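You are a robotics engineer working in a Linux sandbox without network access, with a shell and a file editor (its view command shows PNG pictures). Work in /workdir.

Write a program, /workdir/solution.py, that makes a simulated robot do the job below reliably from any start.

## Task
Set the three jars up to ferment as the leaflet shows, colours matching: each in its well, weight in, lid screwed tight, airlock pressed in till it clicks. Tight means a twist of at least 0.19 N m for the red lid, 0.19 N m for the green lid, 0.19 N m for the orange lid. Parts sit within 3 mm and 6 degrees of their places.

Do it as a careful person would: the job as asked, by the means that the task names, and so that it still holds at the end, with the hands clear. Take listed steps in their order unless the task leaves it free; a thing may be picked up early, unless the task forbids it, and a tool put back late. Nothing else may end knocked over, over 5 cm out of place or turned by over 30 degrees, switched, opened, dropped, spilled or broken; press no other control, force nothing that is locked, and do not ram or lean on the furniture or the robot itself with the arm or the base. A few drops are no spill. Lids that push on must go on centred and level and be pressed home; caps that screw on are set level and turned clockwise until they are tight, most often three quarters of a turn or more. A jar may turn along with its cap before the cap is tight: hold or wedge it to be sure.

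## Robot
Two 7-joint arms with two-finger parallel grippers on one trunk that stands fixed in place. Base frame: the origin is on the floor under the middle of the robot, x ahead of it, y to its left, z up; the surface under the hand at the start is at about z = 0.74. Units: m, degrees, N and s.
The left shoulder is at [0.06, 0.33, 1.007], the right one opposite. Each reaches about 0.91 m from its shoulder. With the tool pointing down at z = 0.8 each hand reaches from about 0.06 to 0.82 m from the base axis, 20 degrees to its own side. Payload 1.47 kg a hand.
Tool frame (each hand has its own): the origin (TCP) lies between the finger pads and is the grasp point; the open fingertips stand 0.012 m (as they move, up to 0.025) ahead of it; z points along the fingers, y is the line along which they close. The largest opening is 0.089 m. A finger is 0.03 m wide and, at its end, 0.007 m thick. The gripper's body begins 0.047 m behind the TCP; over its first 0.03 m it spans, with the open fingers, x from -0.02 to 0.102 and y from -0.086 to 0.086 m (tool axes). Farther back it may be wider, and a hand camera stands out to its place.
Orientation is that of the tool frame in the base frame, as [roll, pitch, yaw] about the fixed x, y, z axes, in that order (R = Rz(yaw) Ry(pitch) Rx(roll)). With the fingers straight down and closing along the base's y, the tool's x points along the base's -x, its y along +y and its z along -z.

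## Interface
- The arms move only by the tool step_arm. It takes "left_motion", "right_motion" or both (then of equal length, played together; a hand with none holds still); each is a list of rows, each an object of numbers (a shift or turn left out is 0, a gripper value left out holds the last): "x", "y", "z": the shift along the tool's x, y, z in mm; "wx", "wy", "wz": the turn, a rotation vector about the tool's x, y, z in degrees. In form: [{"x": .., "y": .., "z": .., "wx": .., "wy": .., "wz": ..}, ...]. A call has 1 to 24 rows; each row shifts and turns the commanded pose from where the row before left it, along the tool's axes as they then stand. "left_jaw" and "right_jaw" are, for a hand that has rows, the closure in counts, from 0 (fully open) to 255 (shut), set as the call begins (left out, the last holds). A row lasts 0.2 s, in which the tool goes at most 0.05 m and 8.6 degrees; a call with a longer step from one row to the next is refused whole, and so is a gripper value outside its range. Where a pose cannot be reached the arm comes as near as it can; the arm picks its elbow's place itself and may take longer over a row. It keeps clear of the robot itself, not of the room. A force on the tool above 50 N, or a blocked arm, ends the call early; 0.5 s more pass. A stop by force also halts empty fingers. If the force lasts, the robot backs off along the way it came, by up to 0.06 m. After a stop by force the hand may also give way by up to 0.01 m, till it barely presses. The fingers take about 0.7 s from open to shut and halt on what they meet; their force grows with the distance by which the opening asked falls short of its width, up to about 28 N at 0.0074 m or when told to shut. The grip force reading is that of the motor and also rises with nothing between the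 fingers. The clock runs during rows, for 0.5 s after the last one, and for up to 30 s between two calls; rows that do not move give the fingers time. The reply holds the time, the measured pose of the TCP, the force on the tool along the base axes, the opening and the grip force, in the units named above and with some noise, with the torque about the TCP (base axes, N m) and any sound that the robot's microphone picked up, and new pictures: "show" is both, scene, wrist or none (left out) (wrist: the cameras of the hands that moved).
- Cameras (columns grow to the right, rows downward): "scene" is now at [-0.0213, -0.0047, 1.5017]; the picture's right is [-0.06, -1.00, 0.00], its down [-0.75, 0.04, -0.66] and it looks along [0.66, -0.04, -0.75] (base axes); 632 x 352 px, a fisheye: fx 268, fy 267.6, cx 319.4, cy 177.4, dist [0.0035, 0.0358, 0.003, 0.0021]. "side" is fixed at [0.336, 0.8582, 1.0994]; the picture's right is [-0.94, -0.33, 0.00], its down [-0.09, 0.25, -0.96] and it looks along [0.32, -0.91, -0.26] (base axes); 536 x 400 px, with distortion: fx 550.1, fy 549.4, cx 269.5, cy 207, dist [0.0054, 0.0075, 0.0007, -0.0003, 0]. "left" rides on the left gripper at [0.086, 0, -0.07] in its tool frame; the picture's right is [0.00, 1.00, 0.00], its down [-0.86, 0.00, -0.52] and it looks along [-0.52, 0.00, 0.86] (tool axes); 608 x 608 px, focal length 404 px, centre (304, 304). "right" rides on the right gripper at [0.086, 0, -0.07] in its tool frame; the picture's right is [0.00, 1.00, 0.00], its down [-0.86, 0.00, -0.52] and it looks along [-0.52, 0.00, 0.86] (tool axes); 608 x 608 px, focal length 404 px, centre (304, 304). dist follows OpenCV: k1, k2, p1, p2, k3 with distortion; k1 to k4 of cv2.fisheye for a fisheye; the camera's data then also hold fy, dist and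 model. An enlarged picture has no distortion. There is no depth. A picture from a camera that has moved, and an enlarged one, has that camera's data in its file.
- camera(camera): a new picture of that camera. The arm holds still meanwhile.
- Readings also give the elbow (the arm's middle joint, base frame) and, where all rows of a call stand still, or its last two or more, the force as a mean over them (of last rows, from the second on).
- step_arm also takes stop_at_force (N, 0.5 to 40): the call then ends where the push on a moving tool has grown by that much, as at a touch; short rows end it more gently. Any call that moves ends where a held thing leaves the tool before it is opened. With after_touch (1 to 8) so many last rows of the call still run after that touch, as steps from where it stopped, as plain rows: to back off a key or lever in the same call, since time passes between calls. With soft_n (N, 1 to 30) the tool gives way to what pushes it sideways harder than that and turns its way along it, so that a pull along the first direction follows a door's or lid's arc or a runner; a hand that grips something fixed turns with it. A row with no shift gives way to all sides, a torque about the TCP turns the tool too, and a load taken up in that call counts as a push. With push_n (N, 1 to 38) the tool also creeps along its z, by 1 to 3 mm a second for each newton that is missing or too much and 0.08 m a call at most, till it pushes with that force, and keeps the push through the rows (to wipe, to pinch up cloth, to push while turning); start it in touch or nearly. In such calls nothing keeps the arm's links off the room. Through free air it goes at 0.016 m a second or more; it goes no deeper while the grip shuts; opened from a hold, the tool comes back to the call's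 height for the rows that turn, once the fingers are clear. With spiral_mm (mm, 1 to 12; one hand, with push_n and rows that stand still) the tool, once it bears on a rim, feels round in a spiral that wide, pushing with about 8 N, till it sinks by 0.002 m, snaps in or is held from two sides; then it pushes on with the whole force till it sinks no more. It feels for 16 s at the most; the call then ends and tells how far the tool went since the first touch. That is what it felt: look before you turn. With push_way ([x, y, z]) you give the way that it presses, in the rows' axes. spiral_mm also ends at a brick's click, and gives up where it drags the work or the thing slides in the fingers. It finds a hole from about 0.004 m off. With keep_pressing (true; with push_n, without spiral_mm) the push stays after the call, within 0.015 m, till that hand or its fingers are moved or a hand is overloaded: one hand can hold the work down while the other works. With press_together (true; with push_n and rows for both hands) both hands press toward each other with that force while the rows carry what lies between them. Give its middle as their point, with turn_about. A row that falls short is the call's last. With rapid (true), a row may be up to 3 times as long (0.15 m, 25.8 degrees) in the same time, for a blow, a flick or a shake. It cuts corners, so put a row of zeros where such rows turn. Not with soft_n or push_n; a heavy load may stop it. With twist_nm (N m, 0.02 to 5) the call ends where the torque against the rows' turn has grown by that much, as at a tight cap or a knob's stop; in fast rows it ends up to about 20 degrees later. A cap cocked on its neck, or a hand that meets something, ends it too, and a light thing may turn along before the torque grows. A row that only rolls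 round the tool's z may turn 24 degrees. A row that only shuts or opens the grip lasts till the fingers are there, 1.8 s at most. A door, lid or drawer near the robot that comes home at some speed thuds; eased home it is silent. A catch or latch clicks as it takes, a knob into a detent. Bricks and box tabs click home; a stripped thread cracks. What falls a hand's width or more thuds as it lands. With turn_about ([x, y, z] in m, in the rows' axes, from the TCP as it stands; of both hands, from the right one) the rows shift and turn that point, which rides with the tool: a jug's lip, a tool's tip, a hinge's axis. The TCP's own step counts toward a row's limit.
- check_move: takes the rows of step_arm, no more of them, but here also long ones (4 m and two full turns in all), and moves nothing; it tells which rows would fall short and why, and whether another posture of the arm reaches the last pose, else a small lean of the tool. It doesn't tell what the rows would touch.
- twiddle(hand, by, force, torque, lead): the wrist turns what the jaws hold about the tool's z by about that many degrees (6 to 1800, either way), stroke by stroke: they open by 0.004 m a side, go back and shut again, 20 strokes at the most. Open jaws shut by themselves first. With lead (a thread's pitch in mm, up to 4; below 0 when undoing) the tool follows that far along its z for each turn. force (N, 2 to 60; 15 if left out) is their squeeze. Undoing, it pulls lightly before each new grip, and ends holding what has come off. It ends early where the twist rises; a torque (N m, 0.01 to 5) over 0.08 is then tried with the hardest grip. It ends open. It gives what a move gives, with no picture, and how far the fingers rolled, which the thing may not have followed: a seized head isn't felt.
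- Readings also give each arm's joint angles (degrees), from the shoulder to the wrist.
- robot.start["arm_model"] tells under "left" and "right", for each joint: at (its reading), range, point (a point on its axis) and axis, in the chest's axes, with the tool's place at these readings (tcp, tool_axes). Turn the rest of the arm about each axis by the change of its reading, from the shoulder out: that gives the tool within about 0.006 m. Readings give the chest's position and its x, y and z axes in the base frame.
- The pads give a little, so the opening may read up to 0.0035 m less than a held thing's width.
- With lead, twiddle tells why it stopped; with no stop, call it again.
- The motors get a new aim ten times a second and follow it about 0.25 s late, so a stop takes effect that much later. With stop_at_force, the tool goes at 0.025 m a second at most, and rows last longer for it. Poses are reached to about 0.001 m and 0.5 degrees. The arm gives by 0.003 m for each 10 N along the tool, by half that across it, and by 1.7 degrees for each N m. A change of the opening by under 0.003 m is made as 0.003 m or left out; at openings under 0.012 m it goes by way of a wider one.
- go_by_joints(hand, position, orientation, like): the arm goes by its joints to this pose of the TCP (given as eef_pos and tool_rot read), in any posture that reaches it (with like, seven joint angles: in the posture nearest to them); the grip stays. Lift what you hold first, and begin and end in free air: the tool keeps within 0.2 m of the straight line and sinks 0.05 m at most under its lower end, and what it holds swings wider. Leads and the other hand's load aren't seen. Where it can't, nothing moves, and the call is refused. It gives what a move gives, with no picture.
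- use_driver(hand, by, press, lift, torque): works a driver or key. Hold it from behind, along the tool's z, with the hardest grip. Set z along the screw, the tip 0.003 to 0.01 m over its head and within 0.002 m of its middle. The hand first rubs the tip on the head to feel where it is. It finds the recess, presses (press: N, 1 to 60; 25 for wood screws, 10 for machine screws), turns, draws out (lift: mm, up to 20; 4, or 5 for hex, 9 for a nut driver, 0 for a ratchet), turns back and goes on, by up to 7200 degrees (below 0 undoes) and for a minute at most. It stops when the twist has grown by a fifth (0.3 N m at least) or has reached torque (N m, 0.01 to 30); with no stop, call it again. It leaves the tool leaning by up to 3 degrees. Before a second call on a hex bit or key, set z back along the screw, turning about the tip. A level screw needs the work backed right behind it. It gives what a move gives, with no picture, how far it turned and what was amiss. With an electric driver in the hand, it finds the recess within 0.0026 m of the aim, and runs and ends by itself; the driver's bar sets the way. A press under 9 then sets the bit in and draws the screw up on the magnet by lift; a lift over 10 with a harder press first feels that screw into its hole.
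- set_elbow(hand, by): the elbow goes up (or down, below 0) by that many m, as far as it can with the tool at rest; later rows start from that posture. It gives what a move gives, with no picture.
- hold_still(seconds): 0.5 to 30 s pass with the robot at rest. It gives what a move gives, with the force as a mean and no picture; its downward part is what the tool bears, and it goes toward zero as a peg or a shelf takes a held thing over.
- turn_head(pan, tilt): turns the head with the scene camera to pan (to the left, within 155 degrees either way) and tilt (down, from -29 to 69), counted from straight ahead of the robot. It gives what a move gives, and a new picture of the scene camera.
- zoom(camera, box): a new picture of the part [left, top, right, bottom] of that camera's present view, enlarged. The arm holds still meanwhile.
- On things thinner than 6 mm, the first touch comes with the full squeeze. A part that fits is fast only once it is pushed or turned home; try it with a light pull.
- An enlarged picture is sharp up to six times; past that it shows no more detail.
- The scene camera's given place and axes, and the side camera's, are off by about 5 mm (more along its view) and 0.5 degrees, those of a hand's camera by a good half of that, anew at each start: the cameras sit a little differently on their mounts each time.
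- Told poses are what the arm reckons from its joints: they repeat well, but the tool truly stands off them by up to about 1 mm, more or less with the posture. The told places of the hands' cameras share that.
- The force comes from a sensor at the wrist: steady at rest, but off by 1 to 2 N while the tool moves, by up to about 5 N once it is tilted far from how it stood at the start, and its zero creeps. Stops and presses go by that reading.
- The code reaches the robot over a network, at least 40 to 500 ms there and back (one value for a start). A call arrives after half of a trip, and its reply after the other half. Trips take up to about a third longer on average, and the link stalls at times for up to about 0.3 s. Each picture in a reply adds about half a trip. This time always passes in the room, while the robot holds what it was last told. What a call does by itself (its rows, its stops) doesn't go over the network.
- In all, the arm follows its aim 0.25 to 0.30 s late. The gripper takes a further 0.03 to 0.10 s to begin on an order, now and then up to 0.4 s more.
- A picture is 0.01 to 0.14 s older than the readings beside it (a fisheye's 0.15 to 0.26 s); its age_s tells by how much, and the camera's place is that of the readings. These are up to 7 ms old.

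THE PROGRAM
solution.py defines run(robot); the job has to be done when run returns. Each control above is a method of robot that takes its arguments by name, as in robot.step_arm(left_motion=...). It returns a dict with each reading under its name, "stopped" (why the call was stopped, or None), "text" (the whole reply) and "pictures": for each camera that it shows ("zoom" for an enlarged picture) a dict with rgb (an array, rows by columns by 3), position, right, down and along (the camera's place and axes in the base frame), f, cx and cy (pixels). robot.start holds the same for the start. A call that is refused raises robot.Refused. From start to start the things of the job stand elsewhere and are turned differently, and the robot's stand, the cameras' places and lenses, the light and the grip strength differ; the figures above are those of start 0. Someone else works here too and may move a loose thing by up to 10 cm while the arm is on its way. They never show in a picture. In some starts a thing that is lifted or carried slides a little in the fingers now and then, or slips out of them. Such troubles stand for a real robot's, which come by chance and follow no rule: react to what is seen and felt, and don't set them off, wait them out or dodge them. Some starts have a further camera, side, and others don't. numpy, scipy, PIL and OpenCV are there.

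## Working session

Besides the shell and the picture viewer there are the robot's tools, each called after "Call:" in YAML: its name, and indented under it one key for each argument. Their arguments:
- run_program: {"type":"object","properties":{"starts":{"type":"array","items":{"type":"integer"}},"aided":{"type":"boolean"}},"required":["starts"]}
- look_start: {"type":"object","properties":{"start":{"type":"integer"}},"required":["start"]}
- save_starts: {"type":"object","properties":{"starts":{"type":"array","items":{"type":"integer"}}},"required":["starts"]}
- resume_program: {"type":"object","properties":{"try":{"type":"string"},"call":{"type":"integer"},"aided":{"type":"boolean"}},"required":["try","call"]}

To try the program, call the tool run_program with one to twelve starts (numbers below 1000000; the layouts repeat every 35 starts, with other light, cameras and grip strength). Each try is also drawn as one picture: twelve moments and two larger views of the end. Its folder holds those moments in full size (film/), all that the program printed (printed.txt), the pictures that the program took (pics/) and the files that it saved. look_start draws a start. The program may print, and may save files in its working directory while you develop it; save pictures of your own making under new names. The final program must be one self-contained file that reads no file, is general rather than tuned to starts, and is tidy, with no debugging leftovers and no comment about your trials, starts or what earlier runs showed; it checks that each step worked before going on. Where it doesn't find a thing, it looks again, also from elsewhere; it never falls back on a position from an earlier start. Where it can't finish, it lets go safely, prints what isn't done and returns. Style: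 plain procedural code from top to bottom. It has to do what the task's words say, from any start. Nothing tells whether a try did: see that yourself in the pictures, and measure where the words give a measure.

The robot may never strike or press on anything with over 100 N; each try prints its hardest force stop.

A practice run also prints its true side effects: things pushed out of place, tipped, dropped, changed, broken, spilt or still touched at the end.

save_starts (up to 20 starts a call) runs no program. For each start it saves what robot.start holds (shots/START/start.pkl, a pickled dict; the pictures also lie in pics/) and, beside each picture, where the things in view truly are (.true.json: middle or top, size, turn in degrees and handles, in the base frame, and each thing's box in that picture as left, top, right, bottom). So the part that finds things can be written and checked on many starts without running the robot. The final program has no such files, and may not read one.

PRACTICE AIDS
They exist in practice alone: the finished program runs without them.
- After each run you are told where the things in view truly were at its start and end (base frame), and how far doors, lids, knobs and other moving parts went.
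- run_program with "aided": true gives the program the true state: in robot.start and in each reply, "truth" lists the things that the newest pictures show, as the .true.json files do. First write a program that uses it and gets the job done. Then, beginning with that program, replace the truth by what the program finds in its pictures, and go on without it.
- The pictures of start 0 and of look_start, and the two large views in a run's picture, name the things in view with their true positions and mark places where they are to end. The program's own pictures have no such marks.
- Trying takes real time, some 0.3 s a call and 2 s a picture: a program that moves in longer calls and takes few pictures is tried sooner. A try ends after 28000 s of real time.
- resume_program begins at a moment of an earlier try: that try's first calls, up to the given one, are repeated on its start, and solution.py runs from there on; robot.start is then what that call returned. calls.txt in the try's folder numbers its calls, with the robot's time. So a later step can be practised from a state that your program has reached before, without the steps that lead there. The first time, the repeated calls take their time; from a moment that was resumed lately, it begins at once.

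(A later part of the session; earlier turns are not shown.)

```bash
cd /workdir/dev; cat p4_handling.py
```

```text
# -------------------------------------------------------------------------------------- handling

# How a part is taken, standing and fallen: the point of the tool that goes onto its axis, that
# point's height above its foot, its width there, and the opening on the way in.
STANDING = {
    "jar": (TCP, 0.078, 0.0625, FULL_GAP),
    "weight": (fingertip(KNOB_WIDTH), 0.0165, KNOB_WIDTH, 0.036),
    "lid": (fingertip(0.060) - [0.006, 0.0, 0.0], 0.0, 0.060, 0.080),
    "airlock": (TCP, 0.073, 0.0325, 0.055),
}
BY_ITS_BODY, BY_ITS_CAP = (TCP, 0.055, 0.028, 0.044), (TCP, 0.080, 0.0325, 0.046)
BY_ITS_NECK = (fingertip(0.016) - [0.0, 0.0, 0.008], 0.016, 0.016, 0.028)
BY_ITS_ENDS = (TCP + [0.0, 0.0, 0.003], AIRLOCK_HEIGHT / 2, AIRLOCK_HEIGHT, FULL_GAP)
FALLEN = {
    "jar": [(TCP, 0.060, 0.0625, FULL_GAP)],
    "weight": [(TCP, 0.010, 0.041, 0.062)],
    "lid": [(TCP, 0.012, 0.060, 0.080)],
    "airlock": [BY_ITS_BODY, BY_ITS_CAP, BY_ITS_NECK, BY_ITS_ENDS],
}
# The leans between which the camera and the wrist stay off the table when the fingers are at it.
LEAST_LEAN, MOST_LEAN = -30, 60
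# How the hand stands when it places a part: the TCP's height above the jar, the heading off the
# bearing, the least lean, and how much more lean than is needed will still do.
PLACING = {"jar": (0.90, 0, 15, 30), "weight": (0.912, 0, 0, 3), "lid": (0.90, 45, 0, 15), "airlock": (0.965, 0, 20, 55)}
# Steps ahead and to the side by which a part feels for its seat.
FEELERS = ((0, 0), (1, 0), (-1, 0), (0, 1), (0, -1), (2, 0), (-2, 0), (1, 1), (-1, -1), (1, -1), (-1, 1))


def worker(thing):
    """The hand that places this part."""
    if thing["kind"] == "weight":
        return min(SIDE, key=lambda hand: apart(SHOULDER[hand], well_of(thing)))
    return "left" if thing["kind"] == "jar" else "right"


def needed_lean(thing):
    z, off_heading, least, _ = PLACING[thing["kind"]]
    return max(least, least_lean(worker(thing), at(well_of(thing), z), off_heading, 0.638))


def obstacles(but):
    """Upright cylinders that hold everything but this thing, as rows of x, y, radius and top."""
    first, centre, last = (state["wells"][colour]["foot"] for colour in COLOURS)
    along = (last - first) / np.linalg.norm(last - first)
    board = [(s, 0.0, 0.056) for s in np.linspace(-0.115, 0.115, 11)] + list(itertools.product((-0.149, 0.149), (-0.034, 0.034), [0.024]))
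    discs = state["fixtures"] + [(*(centre + s * along + t * np.cross(along, UP))[:2], radius, centre[2]) for s, t, radius in board]
    for thing in known(but):
        for radius, height in rings(thing):
            x, y, z = thing["foot"] + height * thing["axis"]
            discs.append((x, y, radius, z + radius * math.hypot(*thing["axis"][:2])))
    return np.array(discs)


def fingers(gap):
    """Points on the fingers, in the tool frame."""
    levels = ((fingertip(gap)[2], 0.007), (0.0, 0.015), (-0.025, 0.03))
    return np.array([(x, side * (gap / 2 + out), z) for z, thickness in levels for x in (-0.015, 0.015)
                     for side in (-1, 1) for out in (0.0, thickness)])


def whole_hand(gap):
    """Points on the fingers, the gripper's body, its camera and the wrist, in the tool frame."""
    body = itertools.product((-0.02, 0.02), np.linspace(-0.086, 0.086, 9), (-0.047, -0.077))
    camera = itertools.product(np.linspace(0.04, 0.102, 4), (-0.025, 0.0, 0.025), (-0.047, -0.09))
    wrist = itertools.product((-0.05, 0.0), (-0.05, 0.0, 0.05), np.linspace(-0.11, -0.29, 7))
    return np.concatenate([fingers(gap), [*body, *camera, *wrist]])


def clearance(points, discs):
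    beside = np.linalg.norm(points[:, None, :2] - discs[:, :2], axis=2) - discs[:, 2]
    return np.maximum(beside, points[:, None, 2] - discs[:, 3]).min()


def best_grip(thing):
    """The grip with room around it that is fit to place the part, or else to put it down better; None if there is none."""
    kind, standing = thing["kind"], thing["axis"][2] > 0.7
    holds = [STANDING[kind]] if standing else FALLEN[kind]
    lowest, need, hover = hull(thing)[:, 2].min(), needed_lean(thing), ceiling()
    discs = obstacles(thing)
    discs = discs[discs[:, 3] > lowest + 0.003]
    toward = math.degrees(math.atan2(thing["axis"][1], thing["axis"][0]))
    leans = need + np.arange(0, 36, 5) if standing else np.arange(LEAST_LEAN, MOST_LEAN + 1, 10)
    grips = []
    for hold, hand, turn, lean in itertools.product(holds, SIDE, range(0, 360, 15), leans):
        point, height, width, opening = hold
        off_heading = wrap(toward + turn - bearing(hand, middle(thing)))
        heading = bearing(hand, middle(thing)) + off_heading
        axes = attitude(heading, lean)
        tcp = thing["foot"] + height * thing["axis"] - axes @ point
        tcp[2] = max(tcp[2], lowest + 0.003 - (fingers(width) @ axes[2]).min())
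        askew = abs(math.degrees(math.asin(min(1.0, abs(thing["axis"] @ axes[:, 1])))) - 90 * (hold is BY_ITS_ENDS))
        if abs(off_heading) > 155 or askew > 16 or not in_reach(hand, at(tcp, hover), heading, lean, 0.638):
            continue
        spare = righting_lean(thing["axis"] @ axes) - need
        direct = hand == worker(thing) and -4 < spare <= PLACING[kind][3] and (standing or hold is BY_ITS_BODY)
        room = clearance(tcp + whole_hand(opening) @ axes.T, discs)
        cost = 100 * (not direct) + abs(off_heading) / 10 + 3 * askew + np.interp(room, (-0.1, 0.0, 0.002, 0.02), (2500, 300, 90, 0))
        if kind == "airlock" and not direct:
            cost += abs(lean) / 3 + 40 * (hold is BY_ITS_ENDS)
        else:
            cost += abs(spare) / 3 + 60 * (spare + need < -20)
        cost += 60 * sum(old["height"] == height and abs(wrap(old["heading"] - heading)) < 20 for old in thing["tried"])
        grips.append({"hand": hand, "tcp": tcp, "heading": heading, "lean": float(lean), "height": height, "width": width,
                      "opening": opening, "direct": direct, "cost": cost})
    return min(grips, key=lambda grip: grip["cost"], default=None)


def taker(thing):
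    grip = best_grip(thing)
    return grip["hand"] if grip else min(SIDE, key=lambda hand: apart(SHOULDER[hand], thing["foot"]))


def in_hand(hand, pose, share):
    """A gripped thing's foot and axis in the tool frame. The fingers centre and align it: only a share of its side offset counts."""
    position, axes = measured(hand)
    height, (x, y, z) = pose["grip"]["height"], pose["axis"] @ axes
    axis = np.array([x, round(y), z]) / math.hypot(x, round(y), z)
    return (pose["foot"] + height * pose["axis"] - position) @ axes * [1, share, 1] - height * axis, axis


def pick(thing, grip):
    """Closes the hand on the thing, after a last look from just above it."""
    hand, above = grip["hand"], min(ceiling(), hull(thing)[:, 2].max() + 0.04)
    thing["tried"].append(grip)
    go_over(hand, at(grip["tcp"], ceiling()), grip["heading"], grip["lean"], gap=grip["opening"])
    if lower(hand, above, TCP, 6, step=0.01) > above + 0.003:
        raise Trouble("something is in the hand's way")
    picture = photograph(hand)
    pose = search([picture], [thing], grid(0.03, 0.001))
    if pose["score"] < 0.3 or apart(pose["foot"], thing["foot"]) > 0.006:
        raise Trouble("it is no longer there")
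    pose = fit([picture], pose)
    sound = pose["support"] > LIKELY and abs(pose["foot"][2] - thing["foot"][2]) < 0.008
    pose = levelled(picture, pose, thing["foot"][2]) if sound else thing
    tcp = grip["tcp"] + pose["foot"] - thing["foot"]
    thing["foot"] = pose["foot"]
    move(hand, at(tcp, above))
    if lower(hand, tcp[2], TCP, 6) > tcp[2] + 0.003:
        raise Trouble("the fingers met something")
    if abs(set_gap(hand, 0.0) - grip["width"]) > 0.005:
        thing["missed"].append(middle(thing))
        raise Trouble("the fingers did not close on it")
    thing.update(grip=grip, tried=[], merit=LIKELY)
    thing["held"] = in_hand(hand, thing, 0.0)
    state["held"] = thing


def as_held(hand, thing):
    """The held thing in the base frame."""
    position, axes = measured(hand)
    return dict(thing, foot=position + axes @ thing["held"][0], axis=axes @ thing["held"][1])


def still_held(hand, thing):
    return reading(hand, "finger_gap") > thing["grip"]["width"] - 0.007


def inspect(hand, thing):
    """Looks whether the held thing has slid. Gives its foot in the tool frame and the lean that makes it upright."""
    picture = photograph(hand)
    if not still_held(hand, thing):
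        raise Trouble("it slipped out of the fingers")
    axes, expected, found = measured(hand)[1], as_held(hand, thing), []
    slides = [0 * UP] + [length * direction for length in np.arange(0.003, 0.031, 0.003) for direction in (-UP, axes[:, 2])]
    for slide, turns in itertools.product(slides, ([], [axes[:, 1]])):
        pose = fit([picture], dict(expected, foot=expected["foot"] + slide), turns, (8, 4, 2))
        shift = middle(pose) - middle(expected)
        slid = np.linalg.norm(shift) > 0.002
        if np.linalg.norm(shift - slide) < 0.004:
            doubt = 0.15 if thing["kind"] == "airlock" else 0.06 * (not slid)
            found.append((pose["support"] - 0.04 * slid - doubt * len(turns), slid, pose))
    merit, slid, pose = max(found, key=lambda entry: entry[0], default=(0.0, False, None))
    if merit > (LIKELY if slid else thing["merit"] - 0.05):
        thing.update(held=in_hand(hand, pose, 0.5), merit=merit)
    return thing["held"][0], righting_lean(thing["held"][1])


def load_points(thing):
    """Points on the hand and on the thing that it holds, in the tool's axes and counted from the thing's foot."""
    foot, axis = thing["held"]
    return np.concatenate([whole_hand(thing["grip"]["width"]) - foot, hull(dict(thing, foot=np.zeros(3), axis=axis))])


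def carry(hand, thing, goal, heading, lean):
    """Takes the held thing's foot over the goal, low over the table and round what stands on it."""
    foot, aim = thing["held"][0], state[hand]
    start, discs = place_of(hand, foot), obstacles(thing)
    attitudes = np.linspace((aim["heading"], aim["lean"]), (heading, lean), 4)
    offsets = np.concatenate([load_points(thing) @ attitude(*angles).T for angles in attitudes])
    low = TABLE + 0.05 - offsets[:, 2].min()
    needed = discs[:, 3] + 0.01 + 0.1 * rings(thing)[-1][1] * (thing["kind"] == "jar") - offsets[:, None, 2]
    point, disc = np.nonzero(needed > low)
    spots, radii, needed = discs[disc, :2] - offsets[point, :2], discs[disc, 2] + 0.015, needed[point, disc]

    def safe_height(here, there):
        line = (there - here)[:2]
        share = np.clip((spots - here[:2]) @ line / (line @ line + 1e-9), 0.0, 1.0)
        return needed[np.linalg.norm(spots - here[:2] - share[:, None] * line, axis=1) < radii].max(initial=low)

    routes = []
    for via in [goal, *(np.array([x, y, 0.0]) for x in np.arange(0.46, 0.81, 0.035) for y in np.arange(-0.49, 0.5, 0.035))]:
        first = safe_height(start, via)
        second = max(first, safe_height(via, goal))
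        cost = apart(start, via) * (1 + 25 * (first - low)) + apart(via, goal) * (1.05 + 25 * (second - low))
        routes.append((cost, via, first, second))
    for limit, (_, via, first, second) in itertools.product((0.640, 0.646), sorted(routes, key=lambda route: route[0])):
        stops = [[*at(place, z) - attitude(heading, lean) @ foot, heading, lean] for place, z in ((via, first), (via, second), (goal, second))]
        if way_in_reach(hand, [*at(start, first) - aim["axes"] @ foot, aim["heading"], aim["lean"]], *stops, limit=limit):
            break
    else:
        raise Trouble("there is no way to carry it")
    lift(hand, max(first, start[2]), foot, step=0.01)
    foot, _ = inspect(hand, thing)
    travel(hand, at(via, first), heading, lean, first, foot, step=0.014, turn=4.0)
    if via is not goal:
        travel(hand, at(goal, second), heading, lean, second, foot, step=0.014)


def release(hand, gap, gently_to=0.0):
    """Opens the fingers and takes the hand up and clear, slowly as far as the given height."""
    thing, state["held"] = state["held"], None
    if thing:
        thing.update(as_held(hand, thing))
    set_gap(hand, gap)
    if place_of(hand)[2] < gently_to:
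        lift(hand, gently_to, step=0.003)
    top = at(place_of(hand), max(ceiling(), place_of(hand)[2]))
    tops = [top - back * way(bearing(hand, top)) for back in np.arange(0.0, 0.15, 0.005)]
    move(hand, next((place for place in tops if in_reach(hand, place, state[hand]["heading"], state[hand]["lean"], 0.644)), top), step=0.02)


def free_spot(hand, thing, lean, off_heading):
    """The roomiest spot for the held thing's foot that both this hand and the thing's worker reach, or None."""
    discs, points, here, spots = obstacles(thing), load_points(thing), place_of(hand, thing["held"][0]), []
    for x, y in itertools.product(np.arange(0.46, 0.63, 0.02), np.arange(-0.4, 0.41, 0.02)):
        heading, hover = bearing(hand, (x, y)) + off_heading, np.array([x, y, ceiling()])
        if in_reach(hand, hover, heading, lean, 0.62) and in_reach(worker(thing), hover, bearing(worker(thing), hover), 0.0, 0.62):
            offsets = points @ attitude(heading, lean).T
            spot = np.array([x, y, TABLE - offsets[:, 2].min()])
            spots.append((min(clearance(spot + offsets, discs[discs[:, 3] > TABLE]), 0.05) - 0.03 * apart(spot, here), spot))
    room, spot = max(spots, key=lambda entry: entry[0], default=(0.0, None))
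    return spot if room > 0 else None


def put_down(hand, thing):
    """Puts the held thing on a free spot, as nearly upright as the hand can turn it and facing so that it is easily taken."""
    righting = righting_lean(thing["held"][1])
    lean = min(righting, MOST_LEAN) if righting > -20 and thing["kind"] != "airlock" else thing["grip"]["lean"]
    if {"jar": 20, "lid": 60}.get(thing["kind"], 90) < righting - lean < 90:
        # It would topple from that slant, so it is laid on its side, to be taken anew.
        lean = righting - 90.5
    options = []
    for off_heading in (0, 45, -45, 90, -90, 135, -135):
        spot = free_spot(hand, thing, lean, off_heading)
        if spot is not None:
            heading = bearing(hand, spot) + off_heading
            grip = best_grip(dict(thing, foot=spot, axis=attitude(heading, lean) @ thing["held"][1]))
            options.append((abs(off_heading) / 6 + (grip["cost"] if grip else 1000), spot, heading))
    if not options:
        raise Trouble("there is no free spot for it")
    _, spot, heading = min(options, key=lambda option: option[0])
    carry(hand, thing, spot, heading, lean)
    lower(hand, spot[2] - 0.004, thing["held"][0], 3)
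    release(hand, thing["grip"]["opening"])


def fetch(thing, there=False):
    """Gets the thing into its worker's hand, by way of the table where it needs a new grip. There: it was just seen."""
    for _ in range(4):
        if not there:
            find(thing)
        grip, there = best_grip(thing), False
        if not grip:
            raise Trouble("it is out of reach")
        pick(thing, grip)
        if grip["direct"]:
            return grip["hand"]
        put_down(grip["hand"], thing)
    raise Trouble("there is no good grip on it")


def seat(hand, thing, place, above, home, spacing, push=0.0):
    """Lowers the held thing into its place, with a push of so many N, and feels round where it stops short of home."""
    heading, least = bearing(hand, place) + PLACING[thing["kind"]][1], needed_lean(thing)
    carry(hand, thing, place, heading, max(righting_lean(thing["held"][1]), least))
    for number, (ahead, aside) in enumerate(FEELERS):
        if number in (0, 1, 5):
            foot, lean = inspect(hand, thing)
        spot = place + spacing * (ahead * way(heading) + aside * way(heading + 90))
        move(hand, at(spot, max(above, place_of(hand, foot)[2])), lean=max(lean, least - 3), point=foot)
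        zero = load(hand)
        depth = lower(hand, home[0], foot, 3, step=0.003) - home[0]
        if push and depth > 0.001:
            press(hand, zero, push, depth + 0.003)
        if place_of(hand, foot)[2] < home[1]:
            return foot
        lift(hand, max(above, place_of(hand, foot)[2] + 0.005), foot, step=0.01)
    raise Trouble("it does not go into its place")


def recover():
    """Puts down what the working hand still holds, and takes the hand clear."""
    hand, thing = state["hand"], state["held"]
    if thing and set_gap(hand, 0.0) and still_held(hand, thing):
        try:
            put_down(hand, thing)
        except Trouble as trouble:
            print(f"It could not be put on a free spot: {trouble}.")
    thing = state["held"]
    if thing and still_held(hand, thing):
        lower(hand, TABLE, thing["held"][0], 3)
    elif thing:
        thing.update(foot=at(place_of(hand), TABLE), axis=UP)
        state["held"] = None
    squeezing = reading(hand, "grip_force") > 5
    release(hand, min(FULL_GAP, float(reading(hand, "finger_gap")) + 0.005 * squeezing))
```

```bash
cd /workdir/dev; cat p5_steps.py; cat drops.py; cat h.sh; cat t37.py
```

```text
# ------------------------------------------------------------------------------------- the steps

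# Each step is a look, which tells whether the part is as it should be, and the work that gets it there.
ATTEMPTS = 8
# The twist that a lid is given, well over the 0.19 N m that it needs, and the push that keeps its jar from turning along.
TWIST, HOLD_DOWN = 0.27, 20.0
# The opening that frees a weight's knob and still fits into a jar's mouth.
MOUTH_GAP = 0.0168
LID_DOWN = RIM - 0.012


def jar_of(thing):
    return state["things"]["jar", thing["colour"]]


def sight_jar(picture, jar):
    """Tells whether the open jar stands in its well, and notes just where."""
    mouth = refind(picture, dict(jar, kind="mouth", foot=at(well_of(jar), TABLE + WELL_FLOOR), axis=UP), 0.02)
    if mouth["score"] < 0.35 or mouth["support"] < LIKELY or abs(mouth["foot"][2] - TABLE - WELL_FLOOR) > 0.005:
        return False
    jar.update(foot=levelled(picture, mouth, TABLE + WELL_FLOOR)["foot"], axis=UP, lost=False)
    return True


def jar_is_set(jar):
    picture = overlook(worker(jar), well_of(jar))
    if sight_jar(picture, jar):
        return True
    ring = refind(picture, state["wells"][jar["colour"]], 0.012)
    if ring["support"] > 0.8:
        state["wells"][jar["colour"]].update(levelled(picture, ring, TABLE + BOARD_TOP))
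    return False


def set_jar(jar):
    hand, floor = fetch(jar), TABLE + WELL_FLOOR
    seat(hand, jar, well_of(jar), TABLE + BOARD_TOP + 0.008, (floor - 0.004, floor + 0.012), 0.003, 7.0)
    release(hand, FULL_GAP)


def weight_is_in(weight):
    jar = jar_of(weight)
    picture = overlook(worker(weight), jar["foot"])
    if not sight_jar(picture, jar):
        raise Trouble("its jar is not seen in its well")
    pose = refind(picture, dict(weight, foot=jar["foot"] + VEG_TOP * UP, axis=UP), 0.008)
    weight["there"] = pose["score"] > 0.65 and pose["support"] > LIKELY
    if weight["there"]:
        weight.update(foot=levelled(picture, pose, jar["foot"][2] + VEG_TOP)["foot"], axis=UP, lost=False)
    return weight["there"] and apart(weight["foot"], jar["foot"]) < (0.0016 if weight.get("shifts", 0) < 2 else 0.0023)


def knob_depth(lean):
    """The lowest height of the TCP at which the fingers can open inside a jar's mouth."""
    return RIM + 0.0045 + 0.015 * math.sin(math.radians(lean))


def centre_weight(hand, weight, jar):
    """Shifts a weight inside its jar: with the rim between the fingers, the back of the inner one pushes the knob."""
    off, radial, gap = weight["foot"] - jar["foot"], bearing(hand, jar["foot"]), 0.026
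    turn = (math.degrees(math.atan2(off[1], off[0])) - radial) % 180 - 90
    for share, lean in itertools.product(np.linspace(1, 0, 7), range(10)):
        heading = radial + share * turn
        outward = way(heading + 90) * np.sign(off @ way(heading + 90))
        by_knob, by_wall = (jar["foot"] + (radius + gap / 2) * outward for radius in (KNOB_WIDTH / 2 + 0.007, 0.0185))
        if in_reach(hand, at(by_wall, ceiling()), heading, lean, 0.640):
            break
    tip, top = fingertip(gap), jar["foot"][2] + VEG_TOP + WEIGHT_HEIGHT
    go_over(hand, at(by_knob - attitude(heading, lean) @ tip, ceiling()), heading, lean, gap=gap)
    if lower(hand, top + 0.004, tip, 3) > top + 0.006:
        raise Trouble("the fingers met something")
    move(hand, at(by_wall, top + 0.004), point=tip, step=0.002, free=False)
    depth = lower(hand, top - 0.004, tip, 6, step=0.002)
    if depth < top - 0.0015:
        move(hand, at(by_knob, depth), point=tip, step=0.001, free=False)
        move(hand, at((by_knob + by_wall) / 2, depth), point=tip, step=0.001, free=False)
        weight["shifts"] = weight.get("shifts", 0) + 1
    release(hand, gap, RIM + 0.02)


def put_weight_in(weight):
    jar = jar_of(weight)
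    if weight["there"]:
        return centre_weight(worker(weight), weight, jar)
    hand = fetch(weight)
    foot, axis = weight["held"]
    home = max(jar["foot"][2] + VEG_TOP + 0.0005, knob_depth(righting_lean(axis)) + foot @ axis)
    seat(hand, weight, jar["foot"], RIM + 0.006, (home, home + 0.005), 0.001)
    release(hand, MOUTH_GAP, RIM + 0.02)


def sight_lid(picture, lid):
    """Tells whether the lid is on its jar, and notes how it sits."""
    poses = [dict(lid, foot=at(jar_of(lid)["foot"], z), axis=UP) for z in (LID_DOWN, LID_DOWN + 0.006, RIM)]
    pose = search([picture], poses, grid(0.025, 0.001))
    if pose["score"] < 0.55:
        return False
    lid.update(fit([picture], pose, across(UP)), lost=False)
    return lid["support"] > LIKELY


def lid_is_tight(lid):
    jar = jar_of(lid)
    picture = overlook(worker(lid), jar["foot"])
    lid["there"] = sight_lid(picture, lid)
    if not lid["there"] and not sight_jar(picture, jar):
        raise Trouble("its jar is not seen in its well")
    return lid["there"] and lid.get("twisted", False) and lid["foot"][2] < LID_DOWN + 0.003 and upright(lid)


def regrip(hand, point, place, heading):
    """Lets go of the lid and takes it anew at this heading. Gives the force and twist that are read with no load."""
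    set_gap(hand, 0.074)
    move(hand, place, heading, point=point, turn=8.4)
    call("hold_still", seconds=0.8)
    zero = load(hand, point)
    if abs(set_gap(hand, 0.0) - 2 * LID_RADIUS) > 0.004:
        raise Trouble("the fingers did not close on it")
    return zero


def tighten(hand, point, place):
    """Presses the jar into its well, so that it holds, and turns the lid on in small steps. Tells whether it got tight."""
    zero = regrip(hand, point, place, bearing(hand, place) + 25)
    move(hand, place - 0.01 * UP, point=point, step=0.003, free=False)
    twists, tight = [], False
    while not tight and len(twists) < 16:
        give = GIVE * ((load(hand, point) - zero)[:3] - HOLD_DOWN * UP)
        goal = np.clip(place_of(hand, point) + give, place - [0.008, 0.008, 0.02], place + 0.008)
        move(hand, goal, state[hand]["heading"] - 3.5, point=point, turn=2.0, free=False)
        twists.append((load(hand, point) - zero)[3])
        tight = sum(twists[-2:]) / 2 >= TWIST
    move(hand, place, state[hand]["heading"] + 0.5, point=point, step=0.003, free=False)
    return tight or np.median(twists[-7:]) >= TWIST - 0.03


def screw_on(hand, lid, place):
    """Turns the lid clockwise in strokes, pressing lightly, until it stops and can be tightened."""
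    point, radial = STANDING["lid"][0], bearing(hand, place)
    for _ in range(12):
        regrip(hand, point, place, radial + 45)
        move(hand, place - 0.0035 * UP, point=point, step=0.002, free=False)
        stopped = move(hand, place - 0.0045 * UP, radial - 45, point=point, free=False, twist_nm=0.1)["stopped"]
        move(hand, place, point=point, free=False)
        if stopped and tighten(hand, point, place):
            lid["twisted"] = True
            return
    raise Trouble("it does not get tight")


def screw_lid_on(lid):
    hand, jar = worker(lid), jar_of(lid)
    lid["twisted"] = False
    if lid["there"] and upright(lid) and lid["foot"][2] < RIM - 0.004:
        place, lean = lid["foot"], needed_lean(lid)
        heading = bearing(hand, place) + 45
        go_over(hand, at(place - attitude(heading, lean) @ STANDING["lid"][0], ceiling()), heading, lean, gap=0.074)
        if lower(hand, LID_DOWN, STANDING["lid"][0], 6) > LID_DOWN + 0.003:
            raise Trouble("the fingers met something")
    else:
        fetch(lid, lid["there"])
        place = place_of(hand, seat(hand, lid, jar["foot"], RIM + 0.005, (LID_DOWN + 0.001, RIM - 0.0035), 0.0012))
        lid.update(as_held(hand, lid))
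        state["held"] = None
    screw_on(hand, lid, at(place, LID_DOWN))
    release(hand, 0.080)


def airlock_is_home(airlock):
    lid = state["things"]["lid", airlock["colour"]]
    state["top"] = LID_DOWN + 0.012 + AIRLOCK_HEIGHT
    picture = overlook(worker(airlock), lid["foot"])
    seen = search([picture], [lid], grid(0.03, 0.001))
    hole = project(picture, seen["foot"] + LID_HEIGHT * UP + grid(0.006, 0.001))
    airlock["there"] = sample(picture["shows"][airlock["colour"]], hole[None]).mean() > 0.45
    if airlock["there"]:
        airlock.update(foot=lid["foot"] + 0.004 * UP, axis=UP, lost=False)
    elif apart(seen["foot"], jar_of(lid)["foot"]) < 0.01 and sight_lid(picture, lid):
        lid.update(levelled(picture, lid, LID_DOWN))
    else:
        raise Trouble("its lid is not seen in its place")
    return airlock["there"] and airlock.get("clicked", False)


def press_airlock_in(airlock):
    """Puts the airlock into its grommet and presses it home; one that stands in it already gets a harder push from above."""
    hand, lid, clicks = worker(airlock), state["things"]["lid", airlock["colour"]], state["clicks"]
    if airlock["there"]:
        heading, lean = bearing(hand, lid["foot"]), least_lean(hand, at(lid["foot"], ceiling()))
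        corner, cap = fingertip(0.0) - [0.015 * min(1.0, lean / 3), 0.0, 0.0], airlock["foot"] + AIRLOCK_HEIGHT * UP
        go_over(hand, at(cap - attitude(heading, lean) @ corner, ceiling()), heading, lean, gap=0.0)
        lower(hand, cap[2] - 0.008, corner, 3, step=0.002)
        most, gap = 42.0, 0.0
    else:
        fetch(airlock)
        seat(hand, airlock, lid["foot"], LID_DOWN + LID_HEIGHT + 0.005, (LID_DOWN + 0.007, LID_DOWN + 0.012), 0.003, 11.0)
        most, gap = 22.0, airlock["grip"]["opening"]
    if state["clicks"] == clicks:
        call("hold_still", seconds=0.5)
        press(hand, load(hand), most, 0.05)
    airlock["clicked"] = state["clicks"] > clicks
    release(hand, gap)


STEPS = (
    ("jar", ("orange", "green", "red"), jar_is_set, set_jar, "is not in its well"),
    ("weight", ("red", "green", "orange"), weight_is_in, put_weight_in, "is not in its jar"),
    ("lid", ("red", "green", "orange"), lid_is_tight, screw_lid_on, "is not screwed tight"),
    ("airlock", ("red", "green", "orange"), airlock_is_home, press_airlock_in, "is not pressed in"),
)


def complete(thing, is_done, work):
    """Looks and works in turn until the part is as it should be."""
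    troubled = False
    for attempt in range(ATTEMPTS + 1):
        try:
            if troubled:
                recover()
            troubled = False
            if is_done(thing):
                thing["placed"] = True
                return
            if attempt < ATTEMPTS:
                work(thing)
        except Trouble as trouble:
            print(f"The {thing['colour']} {thing['kind']}: {trouble}.")
            troubled = True
    if troubled:
        recover()
    raise Trouble(f"the {thing['colour']} {thing['kind']} could not be placed")


def withdraw():
    for hand in SIDE:
        try:
            park(hand)
        except Trouble as trouble:
            print(f"The {hand} hand could not be parked: {trouble}.")


def run(robot):
    state.update(robot=robot, reading=robot.start, hand="left", held=None, clicks=0, top=RIM + 0.008, table={}, fixtures=[])
    state["head shift"], state["mount"] = np.zeros(3), {hand: np.zeros(6) for hand in SIDE}
    state["wells"] = {colour: new_thing("well", colour) for colour in COLOURS}
    state["things"] = {(kind, colour): new_thing(kind, colour)
                       for kind in ("lid", "airlock", "weight", "jar") for colour in COLOURS[::-1]}
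    try:
        for hand in ("right", "left"):
            swing_to(hand, parking(hand), bearing(hand, parking(hand)), 0.0)
        survey()
        for hand in ("right", "left"):
            calibrate(hand)
        stand = [thing["foot"] for thing in known() if thing["kind"] == "airlock"]
        state["fixtures"] += [(x, y, 0.045, TABLE + BOARD_TOP) for x, y, _ in stand]
        for kind, colours, is_done, work, _ in STEPS:
            for colour in colours:
                complete(state["things"][kind, colour], is_done, work)
            withdraw()
    except Trouble as trouble:
        print(f"Stopping: {trouble}.")
        withdraw()
    left = [f"the {colour} {kind} {fault}" for kind, colours, _, _, fault in STEPS for colour in colours
            if not state["things"][kind, colour]["placed"]]
    print("Not done: " + "; ".join(left) + "." if left else "All three jars are set up.")

# ---- development only: lets parts fall, to test the recovery
PLAN={}
def plan(robot,tumble=('weight','lid'),mid=('airlock','airlock'),jar=0.5):
    global RNG
    RNG=np.random.default_rng(int(abs(np.sum(robot.start['left_joint angles'])*1000+robot.start['pictures']['left']['rgb'].sum()))%2**31)
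    for k in tumble: PLAN[k,COLOURS[RNG.integers(3)]]='tumble'
    for k in mid+(('jar',) if RNG.random()<jar else ()): PLAN[k,COLOURS[RNG.integers(3)]]='mid'
    log('# PLAN',PLAN)
_travel=travel
def travel(hand,goal,heading,lean,height,point=TCP,**o):
    t=state['held']; how=t and PLAN.pop((t['kind'],t['colour']),None)
    if not how: return _travel(hand,goal,heading,lean,height,point,**o)
    a=state[hand]; p=place_of(hand,point)
    if how=='mid':
        d=goal-p; L=np.linalg.norm(d); s=RNG.uniform(0.1,0.9)*max(0.0,1-0.05/L)
        move(hand,p+s*d,a['heading']+s*(heading-a['heading']),a['lean']+s*(lean-a['lean']),point,**o)
        move(hand,p+s*d+min(0.05,L)*d/L,point=point,gap=min(FULL_GAP,t['grip']['width']+0.02),free=False,**o)
    else:
        move(hand,p+0.02*UP,point=point)
        try: move(hand,p+0.02*UP,a['heading'],-35 if RNG.random()<0.3 else 60,point)
        except Trouble: pass
        call('step_arm',**{f'{hand}_motion':[{'wy':float(RNG.choice([-8,8]))}]*2+[{'z':0.0}],f'{hand}_jaw':int(255*(1-(t['grip']['width']+0.025)/FULL_GAP))})
        follow_reading(hand,1.0); state[hand]['lean']=-float(reading(hand,'tool_rot')[1])
    log('# FORCED DROP',how,t['colour'],t['kind'])
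    raise Trouble('it slipped out of the fingers')
_run0=_run
def _run(robot):
    plan(robot); _run0(robot)
#!/bin/bash
# headline log of a run
grep -E '^#' /workdir/runs/$1/log.txt | grep -vE "${2:-XXXX}" | sed -E 's/([ \[-])0\./\1./g; s/ +/ /g; s/^# //; s/true tilt/tt/' | cut -c1-${3:-150}
import sys,pickle,glob,re,numpy as np,os
JN={'red':'beet jar','green':'bean jar','orange':'carrot jar'}
rows=[]
for d in sorted(glob.glob('/workdir/runs/0[23][167]_start*')):
    if not os.path.exists(d+'/pics.pkl') or os.path.basename(d)[:3] not in ('021','026','027','031'): continue
    P={p['n']:p for p in pickle.load(open(d+'/pics.pkl','rb'))}
    def off(n,c):
        T=P[n]['truth']; j=[t for t in T if t['name']==JN[c]]
        if not j: return None
        j=j[0]; w=[w for w in T if 'weight' in w['name'] and np.hypot(*(np.array(w['centre'])-j['centre'])[:2])<0.012]
        return w and ((np.array(w[0]['centre'])-j['centre'])[:2]*1e3,j['yaw'],w[0]['yaw'])
    n=None; first={}; calls=[]
    for l in open(d+'/log.txt'):
        if l.startswith('  PIC'): n=int(l.split()[1])
        m=re.match(r'(\d+) \S+ r (\S+) (\S+) (\S+) \| .* F (\S+) (\S+) (\S+) T \S+ \S+ \S+ g (\S+)',l)
        if m: calls.append([float(v) for v in m.groups()])
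        m=re.match(r'# LOOK lid_is_tight (\w+) (\w+)',l)
        if m and m[1]=='False': first[m[2]]=n; calls=[]
        if m and m[1]=='True':
            c=m[2]; a,b=off(first[c],c),off(n,c)
            if not a or not b: continue
            t=np.radians(b[1]-a[1]); dr=b[0]-np.array([[np.cos(t),-np.sin(t)],[np.sin(t),np.cos(t)]])@a[0]
            C=np.array(calls); k=[i for i in range(len(C)-1) if abs(C[i,7]-0.06)<0.002 and C[i+1,7]>0.07 and C[i,3]>0.85]
            F=C[k,4:7]-C[np.array(k)+1,4:7]; mv=(C[np.array(k)+1,1:4]-C[k,1:4])*1e3
            rows.append((np.hypot(*dr),os.path.basename(d),c,b[1]-a[1],(b[2]-b[1])-(a[2]-a[1]),F[:,2].round(1).tolist(),np.hypot(F[:,0],F[:,1]).max(),np.hypot(*a[0]),np.hypot(*b[0])))
rows.sort(reverse=True)
for r in rows[:12]+rows[-8:]: print('%.1f'%r[0],*r[1:6],'lat %.1f'%r[6],'%.1f->%.1f'%r[7:])
D=np.array([r[0] for r in rows]); print(len(D),'rms/axis',np.sqrt((D**2).mean()/2))
for name,v in (('minFz',[min(r[5]) for r in rows]),('last',[r[5][-1] for r in rows]),('lat',[r[6] for r in rows]),('n',[len(r[5]) for r in rows]),('dyaw',[abs(r[3]) for r in rows])): print(name,np.corrcoef(D,v)[0,1].round(2),np.percentile(v,[10,50,90]).round(1))
print('before',np.sqrt(np.mean([r[7]**2 for r in rows])/2),'after',np.sqrt(np.mean([r[8]**2 for r in rows])/2))
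```

```bash
cd /workdir; ls runs | tail -30; d=runs/031_start71; n=$(grep -n 'LOOK lid_is_tight' $d/log.txt | head -2 | cut -d: -f1 | tr '\n' ' '); set -- $n; sed -n "$1,$2p" $d/log.txt | cut -c1-170 | tail -75
```

```text
026_start49
026_start50
026_start53
026_start77
026_start89
027_start12
027_start35
027_start40
027_start43
027_start48
027_start49
027_start50
027_start53
027_start77
027_start89
028_start89
029_start48
030_start77
031_start71
031_start72
031_start73
031_start74
031_start76
031_start79
031_start80
031_start81
031_start86
031_start87
032_start71
033_start71
227 432.6 r 0.5062 -0.3421 0.9068 | -179.7 -15.1 -1.6 F 0.5 0.0 0.2 T -0.02 0.08 0.03 g 0.0888 q -17 -9 15 142 5 31 -3
  PIC 228 right
# locate right True red lid [ 0.5037 -0.3454  0.74  ] tilt 0.0 sc 0.87 sup 0.86 err [ 0.7 -0.4  0. ] true tilt 0 z 0.74
# grip red lid right off 2 lean 11 cost 0 direct
229 434.6 r 0.5055 -0.3451 0.9058 | -179.9 -11.2 -0.1 F 0.2 0.0 -0.2 T -0.01 0.03 0.01 g 0.0799 q -17 -7 15 138 3 37 -4
230 439.6 r 0.5061 -0.3453 0.7998 | -179.9 -11.2 -0.1 F 0.4 -0.2 0.0 T 0.02 0.06 0.02 g 0.0799 q -16 7 13 143 -4 17 0
  PIC 231 right
232 440.9 r 0.5061 -0.3453 0.8 | -179.9 -11.2 -0.1 F 0.5 0.0 -0.3 T -0.02 0.06 0.01 g 0.0799 q -16 7 13 143 -4 17 0
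233 443.1 r 0.5063 -0.3456 0.7653 | -179.9 -11.2 -0.1 F 0.5 0.2 -0.2 T -0.03 0.08 0.02 g 0.0799 q -17 14 13 143 -11 11 6
234 444.8 r 0.5057 -0.3453 0.7663 | -179.9 -11.1 -0.1 F 0.3 0.2 -0.2 T -0.03 0.04 0.02 g 0.0605 q -17 14 13 143 -11 12 6
# picked red lid [ 0.5037 -0.3455  0.74  ] tilt 0.0 sc 0.87 sup 0.86 err [ 0.7 -0.5  0. ] true tilt 0 z 0.74
235 447.4 r 0.5062 -0.3454 0.8159 | -179.9 -11.0 -0.1 F 0.6 0.0 -0.7 T -0.01 0.09 0.01 g 0.0605 q -20 5 18 143 -3 20 0
  PIC 236 right
# inspect [-7.2  0.4 25.5] lean 11.1 best 0.63 err [ 1.  -0.7 -0.5] true tilt 0 z 0.79
237 454.0 r 0.5518 -0.0484 0.8155 | 179.9 -10.9 60.0 F 0.1 0.0 -0.3 T 0.0 0.0 0.01 g 0.0605 q -2 28 32 114 -16 33 -21
238 456.3 r 0.5652 0.0374 0.8158 | -179.8 -11.0 77.3 F -0.1 0.2 -0.6 T -0.02 -0.02 0.01 g 0.0605 q 4 40 34 97 -20 42 -31
239 457.6 r 0.5653 0.0378 0.8917 | -179.7 -11.0 77.2 F -0.1 0.1 -0.7 T -0.01 -0.02 0.01 g 0.0605 q 3 33 38 93 -16 51 -33
240 460.3 r 0.6783 0.0627 0.8925 | 179.9 -11.1 77.3 F 0.2 0.4 -0.4 T -0.06 0.05 0.02 g 0.0605 q 17 59 31 46 -20 70 -39
  PIC 241 right
# inspect [-8.2  0.2 26.2] lean 11.1 best 0.61 err [ 0.8 -0.3  0.2] true tilt 0 z 0.865
242 462.3 r 0.6782 0.0627 0.8921 | 179.9 -11.1 77.3 F -0.2 0.1 -0.5 T -0.01 -0.03 0.01 g 0.0605 q 17 59 31 46 -20 70 -39
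243 464.4 r 0.6773 0.0621 0.8753 | 180.0 -11.1 77.3 F 0.3 0.0 -0.2 T 0.01 0.07 0.01 g 0.0605 q 16 59 31 49 -20 68 -39 stopped in row 7 (right hand): the force on the tool
244 466.0 r 0.6773 0.0621 0.8753 | 180.0 -11.1 77.3 F -0.2 0.1 -0.2 T -0.02 -0.03 0.01 g 0.0737 q 16 59 31 49 -20 68 -39
245 466.9 r 0.678 0.0609 0.8654 | 180.0 -11.0 77.3 F 0.0 0.3 -0.2 T -0.05 0.0 0.01 g 0.0737 q 16 59 31 50 -20 66 -39
246 hold_still
247 470.0 r 0.6777 0.0616 0.8657 | 179.9 -11.0 77.3 F -0.8 0.0 -0.4 T -0.02 -0.04 0.01 g 0.0599 q 16 59 31 50 -20 66 -39
248 471.1 r 0.6777 0.0617 0.8657 | 179.9 -11.1 77.3 F -2.5 -1.0 4.3 T -0.1 0.02 0.0 g 0.0599 q 16 59 31 50 -20 66 -39
249 476.0 r 0.68 0.0598 0.865 | 179.8 -11.3 -12.3 F 2.1 0.3 3.3 T -0.14 0.09 0.05 g 0.0599 q 31 57 7 50 -15 66 52
250 477.0 r 0.68 0.0597 0.865 | 179.7 -11.2 -12.4 F 2.6 0.2 0.0 T -0.07 -0.01 0.04 g 0.0599 q 31 57 7 49 -15 66 52
251 478.5 r 0.679 0.0599 0.8654 | -179.8 -11.1 -12.4 F 0.3 -0.1 -0.3 T 0.0 0.04 0.02 g 0.074 q 31 56 7 51 -15 65 52
252 481.4 r 0.6777 0.0623 0.8655 | 179.9 -11.0 77.6 F -0.2 0.0 -0.3 T 0.0 -0.03 0.01 g 0.074 q 17 59 28 49 -18 66 -40
253 hold_still
254 484.7 r 0.6781 0.0621 0.8658 | 180.0 -11.1 77.3 F 0.7 0.3 1.9 T -0.02 0.04 0.01 g 0.0599 q 17 59 28 49 -18 66 -40
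255 485.8 r 0.6782 0.0621 0.8657 | -179.9 -11.1 77.3 F 0.1 0.1 5.3 T -0.06 0.11 0.01 g 0.0599 q 17 59 28 49 -18 67 -40
256 490.7 r 0.6798 0.0599 0.8649 | 180.0 -11.2 -12.8 F -0.1 -1.8 4.8 T -0.13 0.05 0.05 g 0.0599 q 31 57 7 49 -15 66 52
257 491.6 r 0.6799 0.0601 0.8649 | 179.9 -11.1 -12.7 F 0.0 -1.9 1.1 T -0.06 -0.01 0.02 g 0.0599 q 31 57 7 49 -15 66 52
258 493.2 r 0.6793 0.0608 0.8655 | 179.9 -11.1 -12.7 F 0.5 0.1 -0.3 T -0.02 0.07 0.01 g 0.074 q 31 57 7 49 -15 66 52
259 496.2 r 0.6784 0.0632 0.8652 | -179.6 -11.2 77.6 F -0.2 0.3 -0.2 T -0.04 -0.03 0.01 g 0.074 q 17 60 29 48 -18 67 -40
260 hold_still
261 499.2 r 0.6788 0.0628 0.8651 | -179.6 -11.2 77.4 F -0.1 0.2 -0.2 T 0.0 -0.03 0.0 g 0.0599 q 17 60 29 48 -18 67 -40
262 500.4 r 0.678 0.0624 0.8653 | -179.8 -11.4 77.5 F 1.5 1.3 3.4 T -0.05 0.0 0.02 g 0.0599 q 16 59 29 50 -18 66 -40
263 505.3 r 0.6793 0.0591 0.8641 | -179.8 -11.2 -12.4 F -0.8 -1.9 4.5 T -0.08 0.04 0.03 g 0.0599 q 30 56 7 51 -16 65 52
264 507.0 r 0.6795 0.0602 0.8645 | -180.0 -11.1 -12.3 F 0.7 -1.2 -0.7 T -0.12 -0.03 0.02 g 0.0599 q 30 56 7 50 -16 66 52
265 509.3 r 0.6791 0.0594 0.865 | 180.0 -11.1 -12.8 F 0.1 0.4 -0.4 T -0.07 0.02 0.01 g 0.074 q 30 56 7 50 -16 66 53
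266 512.3 r 0.678 0.0625 0.8648 | -179.9 -11.2 77.4 F -0.3 0.3 -0.3 T -0.04 -0.04 -0.01 g 0.074 q 16 59 29 50 -18 66 -40
267 hold_still
268 515.4 r 0.6774 0.0624 0.8652 | -179.9 -11.2 77.5 F -0.9 -0.1 -0.3 T -0.01 -0.06 -0.01 g 0.0599 q 16 59 29 50 -18 66 -40
269 516.5 r 0.6775 0.0624 0.8652 | -180.0 -11.2 77.5 F -1.8 -0.7 3.0 T -0.06 0.03 0.0 g 0.0599 q 16 59 29 50 -18 66 -40
270 522.2 r 0.6793 0.0602 0.8641 | 179.9 -11.2 -12.1 F -1.9 -1.8 4.1 T -0.08 0.18 0.04 g 0.0599 q 32 56 5 50 -14 65 51
271 524.0 r 0.6794 0.0604 0.8642 | 179.8 -11.2 -12.1 F 0.4 -0.6 -0.2 T -0.09 0.01 0.02 g 0.0599 q 32 56 5 50 -14 66 51
272 526.2 r 0.6795 0.0608 0.8652 | -179.9 -11.1 -12.7 F 0.5 0.0 -0.4 T 0.0 0.07 0.02 g 0.0745 q 32 56 5 50 -13 66 52
273 529.2 r 0.6786 0.0629 0.8656 | -179.6 -11.3 77.4 F -0.4 0.0 -0.5 T 0.02 -0.06 0.01 g 0.0745 q 16 60 30 48 -19 67 -40
274 hold_still
275 532.2 r 0.6783 0.0631 0.8655 | -179.7 -11.3 77.4 F 0.1 0.0 -0.1 T -0.01 0.0 0.01 g 0.0605 q 16 60 30 49 -19 67 -40
276 533.4 r 0.6784 0.0631 0.8655 | -179.7 -11.3 77.4 F -1.6 -0.9 4.6 T -0.07 0.07 0.01 g 0.0605 q 16 60 30 49 -19 67 -40
277 538.0 r 0.6801 0.0603 0.8645 | 179.7 -11.3 -2.1 F -0.2 0.3 0.0 T -0.05 0.04 0.0 g 0.0605 q 29 55 8 53 -15 63 42 stopped in row 12 (right hand): the torque grew by the
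278 539.8 r 0.6797 0.0591 0.8649 | -179.9 -11.1 -2.2 F 1.9 -0.1 -1.9 T -0.05 -0.12 0.0 g 0.0605 q 29 54 8 54 -15 62 42
279 542.1 r 0.6797 0.0602 0.8658 | -179.9 -11.1 -2.2 F 0.4 0.2 -0.2 T -0.03 0.06 0.0 g 0.0745 q 29 54 8 54 -15 63 42
280 544.6 r 0.6789 0.0614 0.8657 | 179.9 -11.3 57.5 F -0.1 -0.2 -0.5 T 0.05 -0.01 0.0 g 0.0745 q 18 55 24 56 -16 60 -19
281 hold_still
282 547.9 r 0.6788 0.0613 0.8662 | -180.0 -11.3 57.5 F -0.8 0.5 -0.4 T 0.01 -0.08 0.01 g 0.0599 q 18 55 24 56 -16 60 -19
283 549.4 r 0.6788 0.0618 0.866 | 179.9 -11.5 57.5 F -4.6 -1.1 10.9 T -0.16 0.1 -0.02 g 0.0599 q 18 55 24 57 -16 60 -19
284 550.6 r 0.679 0.0622 0.8658 | 179.9 -11.9 54.3 F -4.2 -1.5 14.9 T -0.03 0.07 0.15 g 0.0599 q 18 54 23 58 -16 59 -16
285 551.8 r 0.6789 0.062 0.8656 | 179.9 -12.1 50.9 F -4.5 -1.6 17.3 T -0.04 0.04 0.16 g 0.0599 q 19 53 22 59 -16 58 -12
286 552.9 r 0.6787 0.0616 0.8656 | 180.0 -12.3 47.4 F -2.2 -0.1 16.9 T -0.01 0.01 0.2 g 0.0599 q 19 53 21 60 -16 57 -8
287 554.0 r 0.6787 0.0618 0.8656 | 179.9 -12.5 44.0 F 0.4 1.3 17.5 T -0.14 0.06 0.23 g 0.0599 q 20 52 20 61 -16 56 -5
288 555.1 r 0.6789 0.0618 0.8655 | 179.9 -12.6 40.4 F -1.6 -1.0 19.2 T -0.17 0.1 0.29 g 0.0599 q 20 52 19 61 -16 55 -1
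289 556.3 r 0.6789 0.0618 0.8655 | 179.8 -12.7 37.0 F 1.1 0.7 18.3 T 0.03 0.07 0.3 g 0.0599 q 21 51 18 62 -16 55 2
290 558.4 r 0.6803 0.0614 0.8658 | -179.7 -11.7 36.7 F 0.6 1.9 -0.2 T 0.12 -0.18 0.06 g 0.0599 q 21 53 18 59 -15 57 2
# tighten True [0.15, 0.16, 0.2, 0.23, 0.29, 0.3] F [ 1.3  0.7 18.9]
291 560.1 r 0.6802 0.0603 0.8659 | -179.8 -11.0 36.7 F 0.1 0.2 -0.5 T -0.01 0.02 0.0 g 0.0799 q 22 53 18 58 -15 59 1
292 561.5 r 0.6794 0.0607 0.9099 | -179.8 -11.0 36.8 F -0.1 0.1 -0.4 T 0.0 -0.01 0.02 g 0.0799 q 22 51 18 54 -14 65 1
293 563.4 r 0.6189 0.0232 0.9114 | -180.0 -12.0 32.2 F 0.0 0.3 -0.2 T -0.04 0.02 0.01 g 0.0799 q 17 32 19 86 -13 50 7
  PIC 294 right
# LOOK lid_is_tight True red lid [0.6778 0.0605 0.8437] tilt 0.3 sc 0.85 sup 1.00 err [ 0.8 -0.5 -0.3] true tilt 0 z 0.844
```

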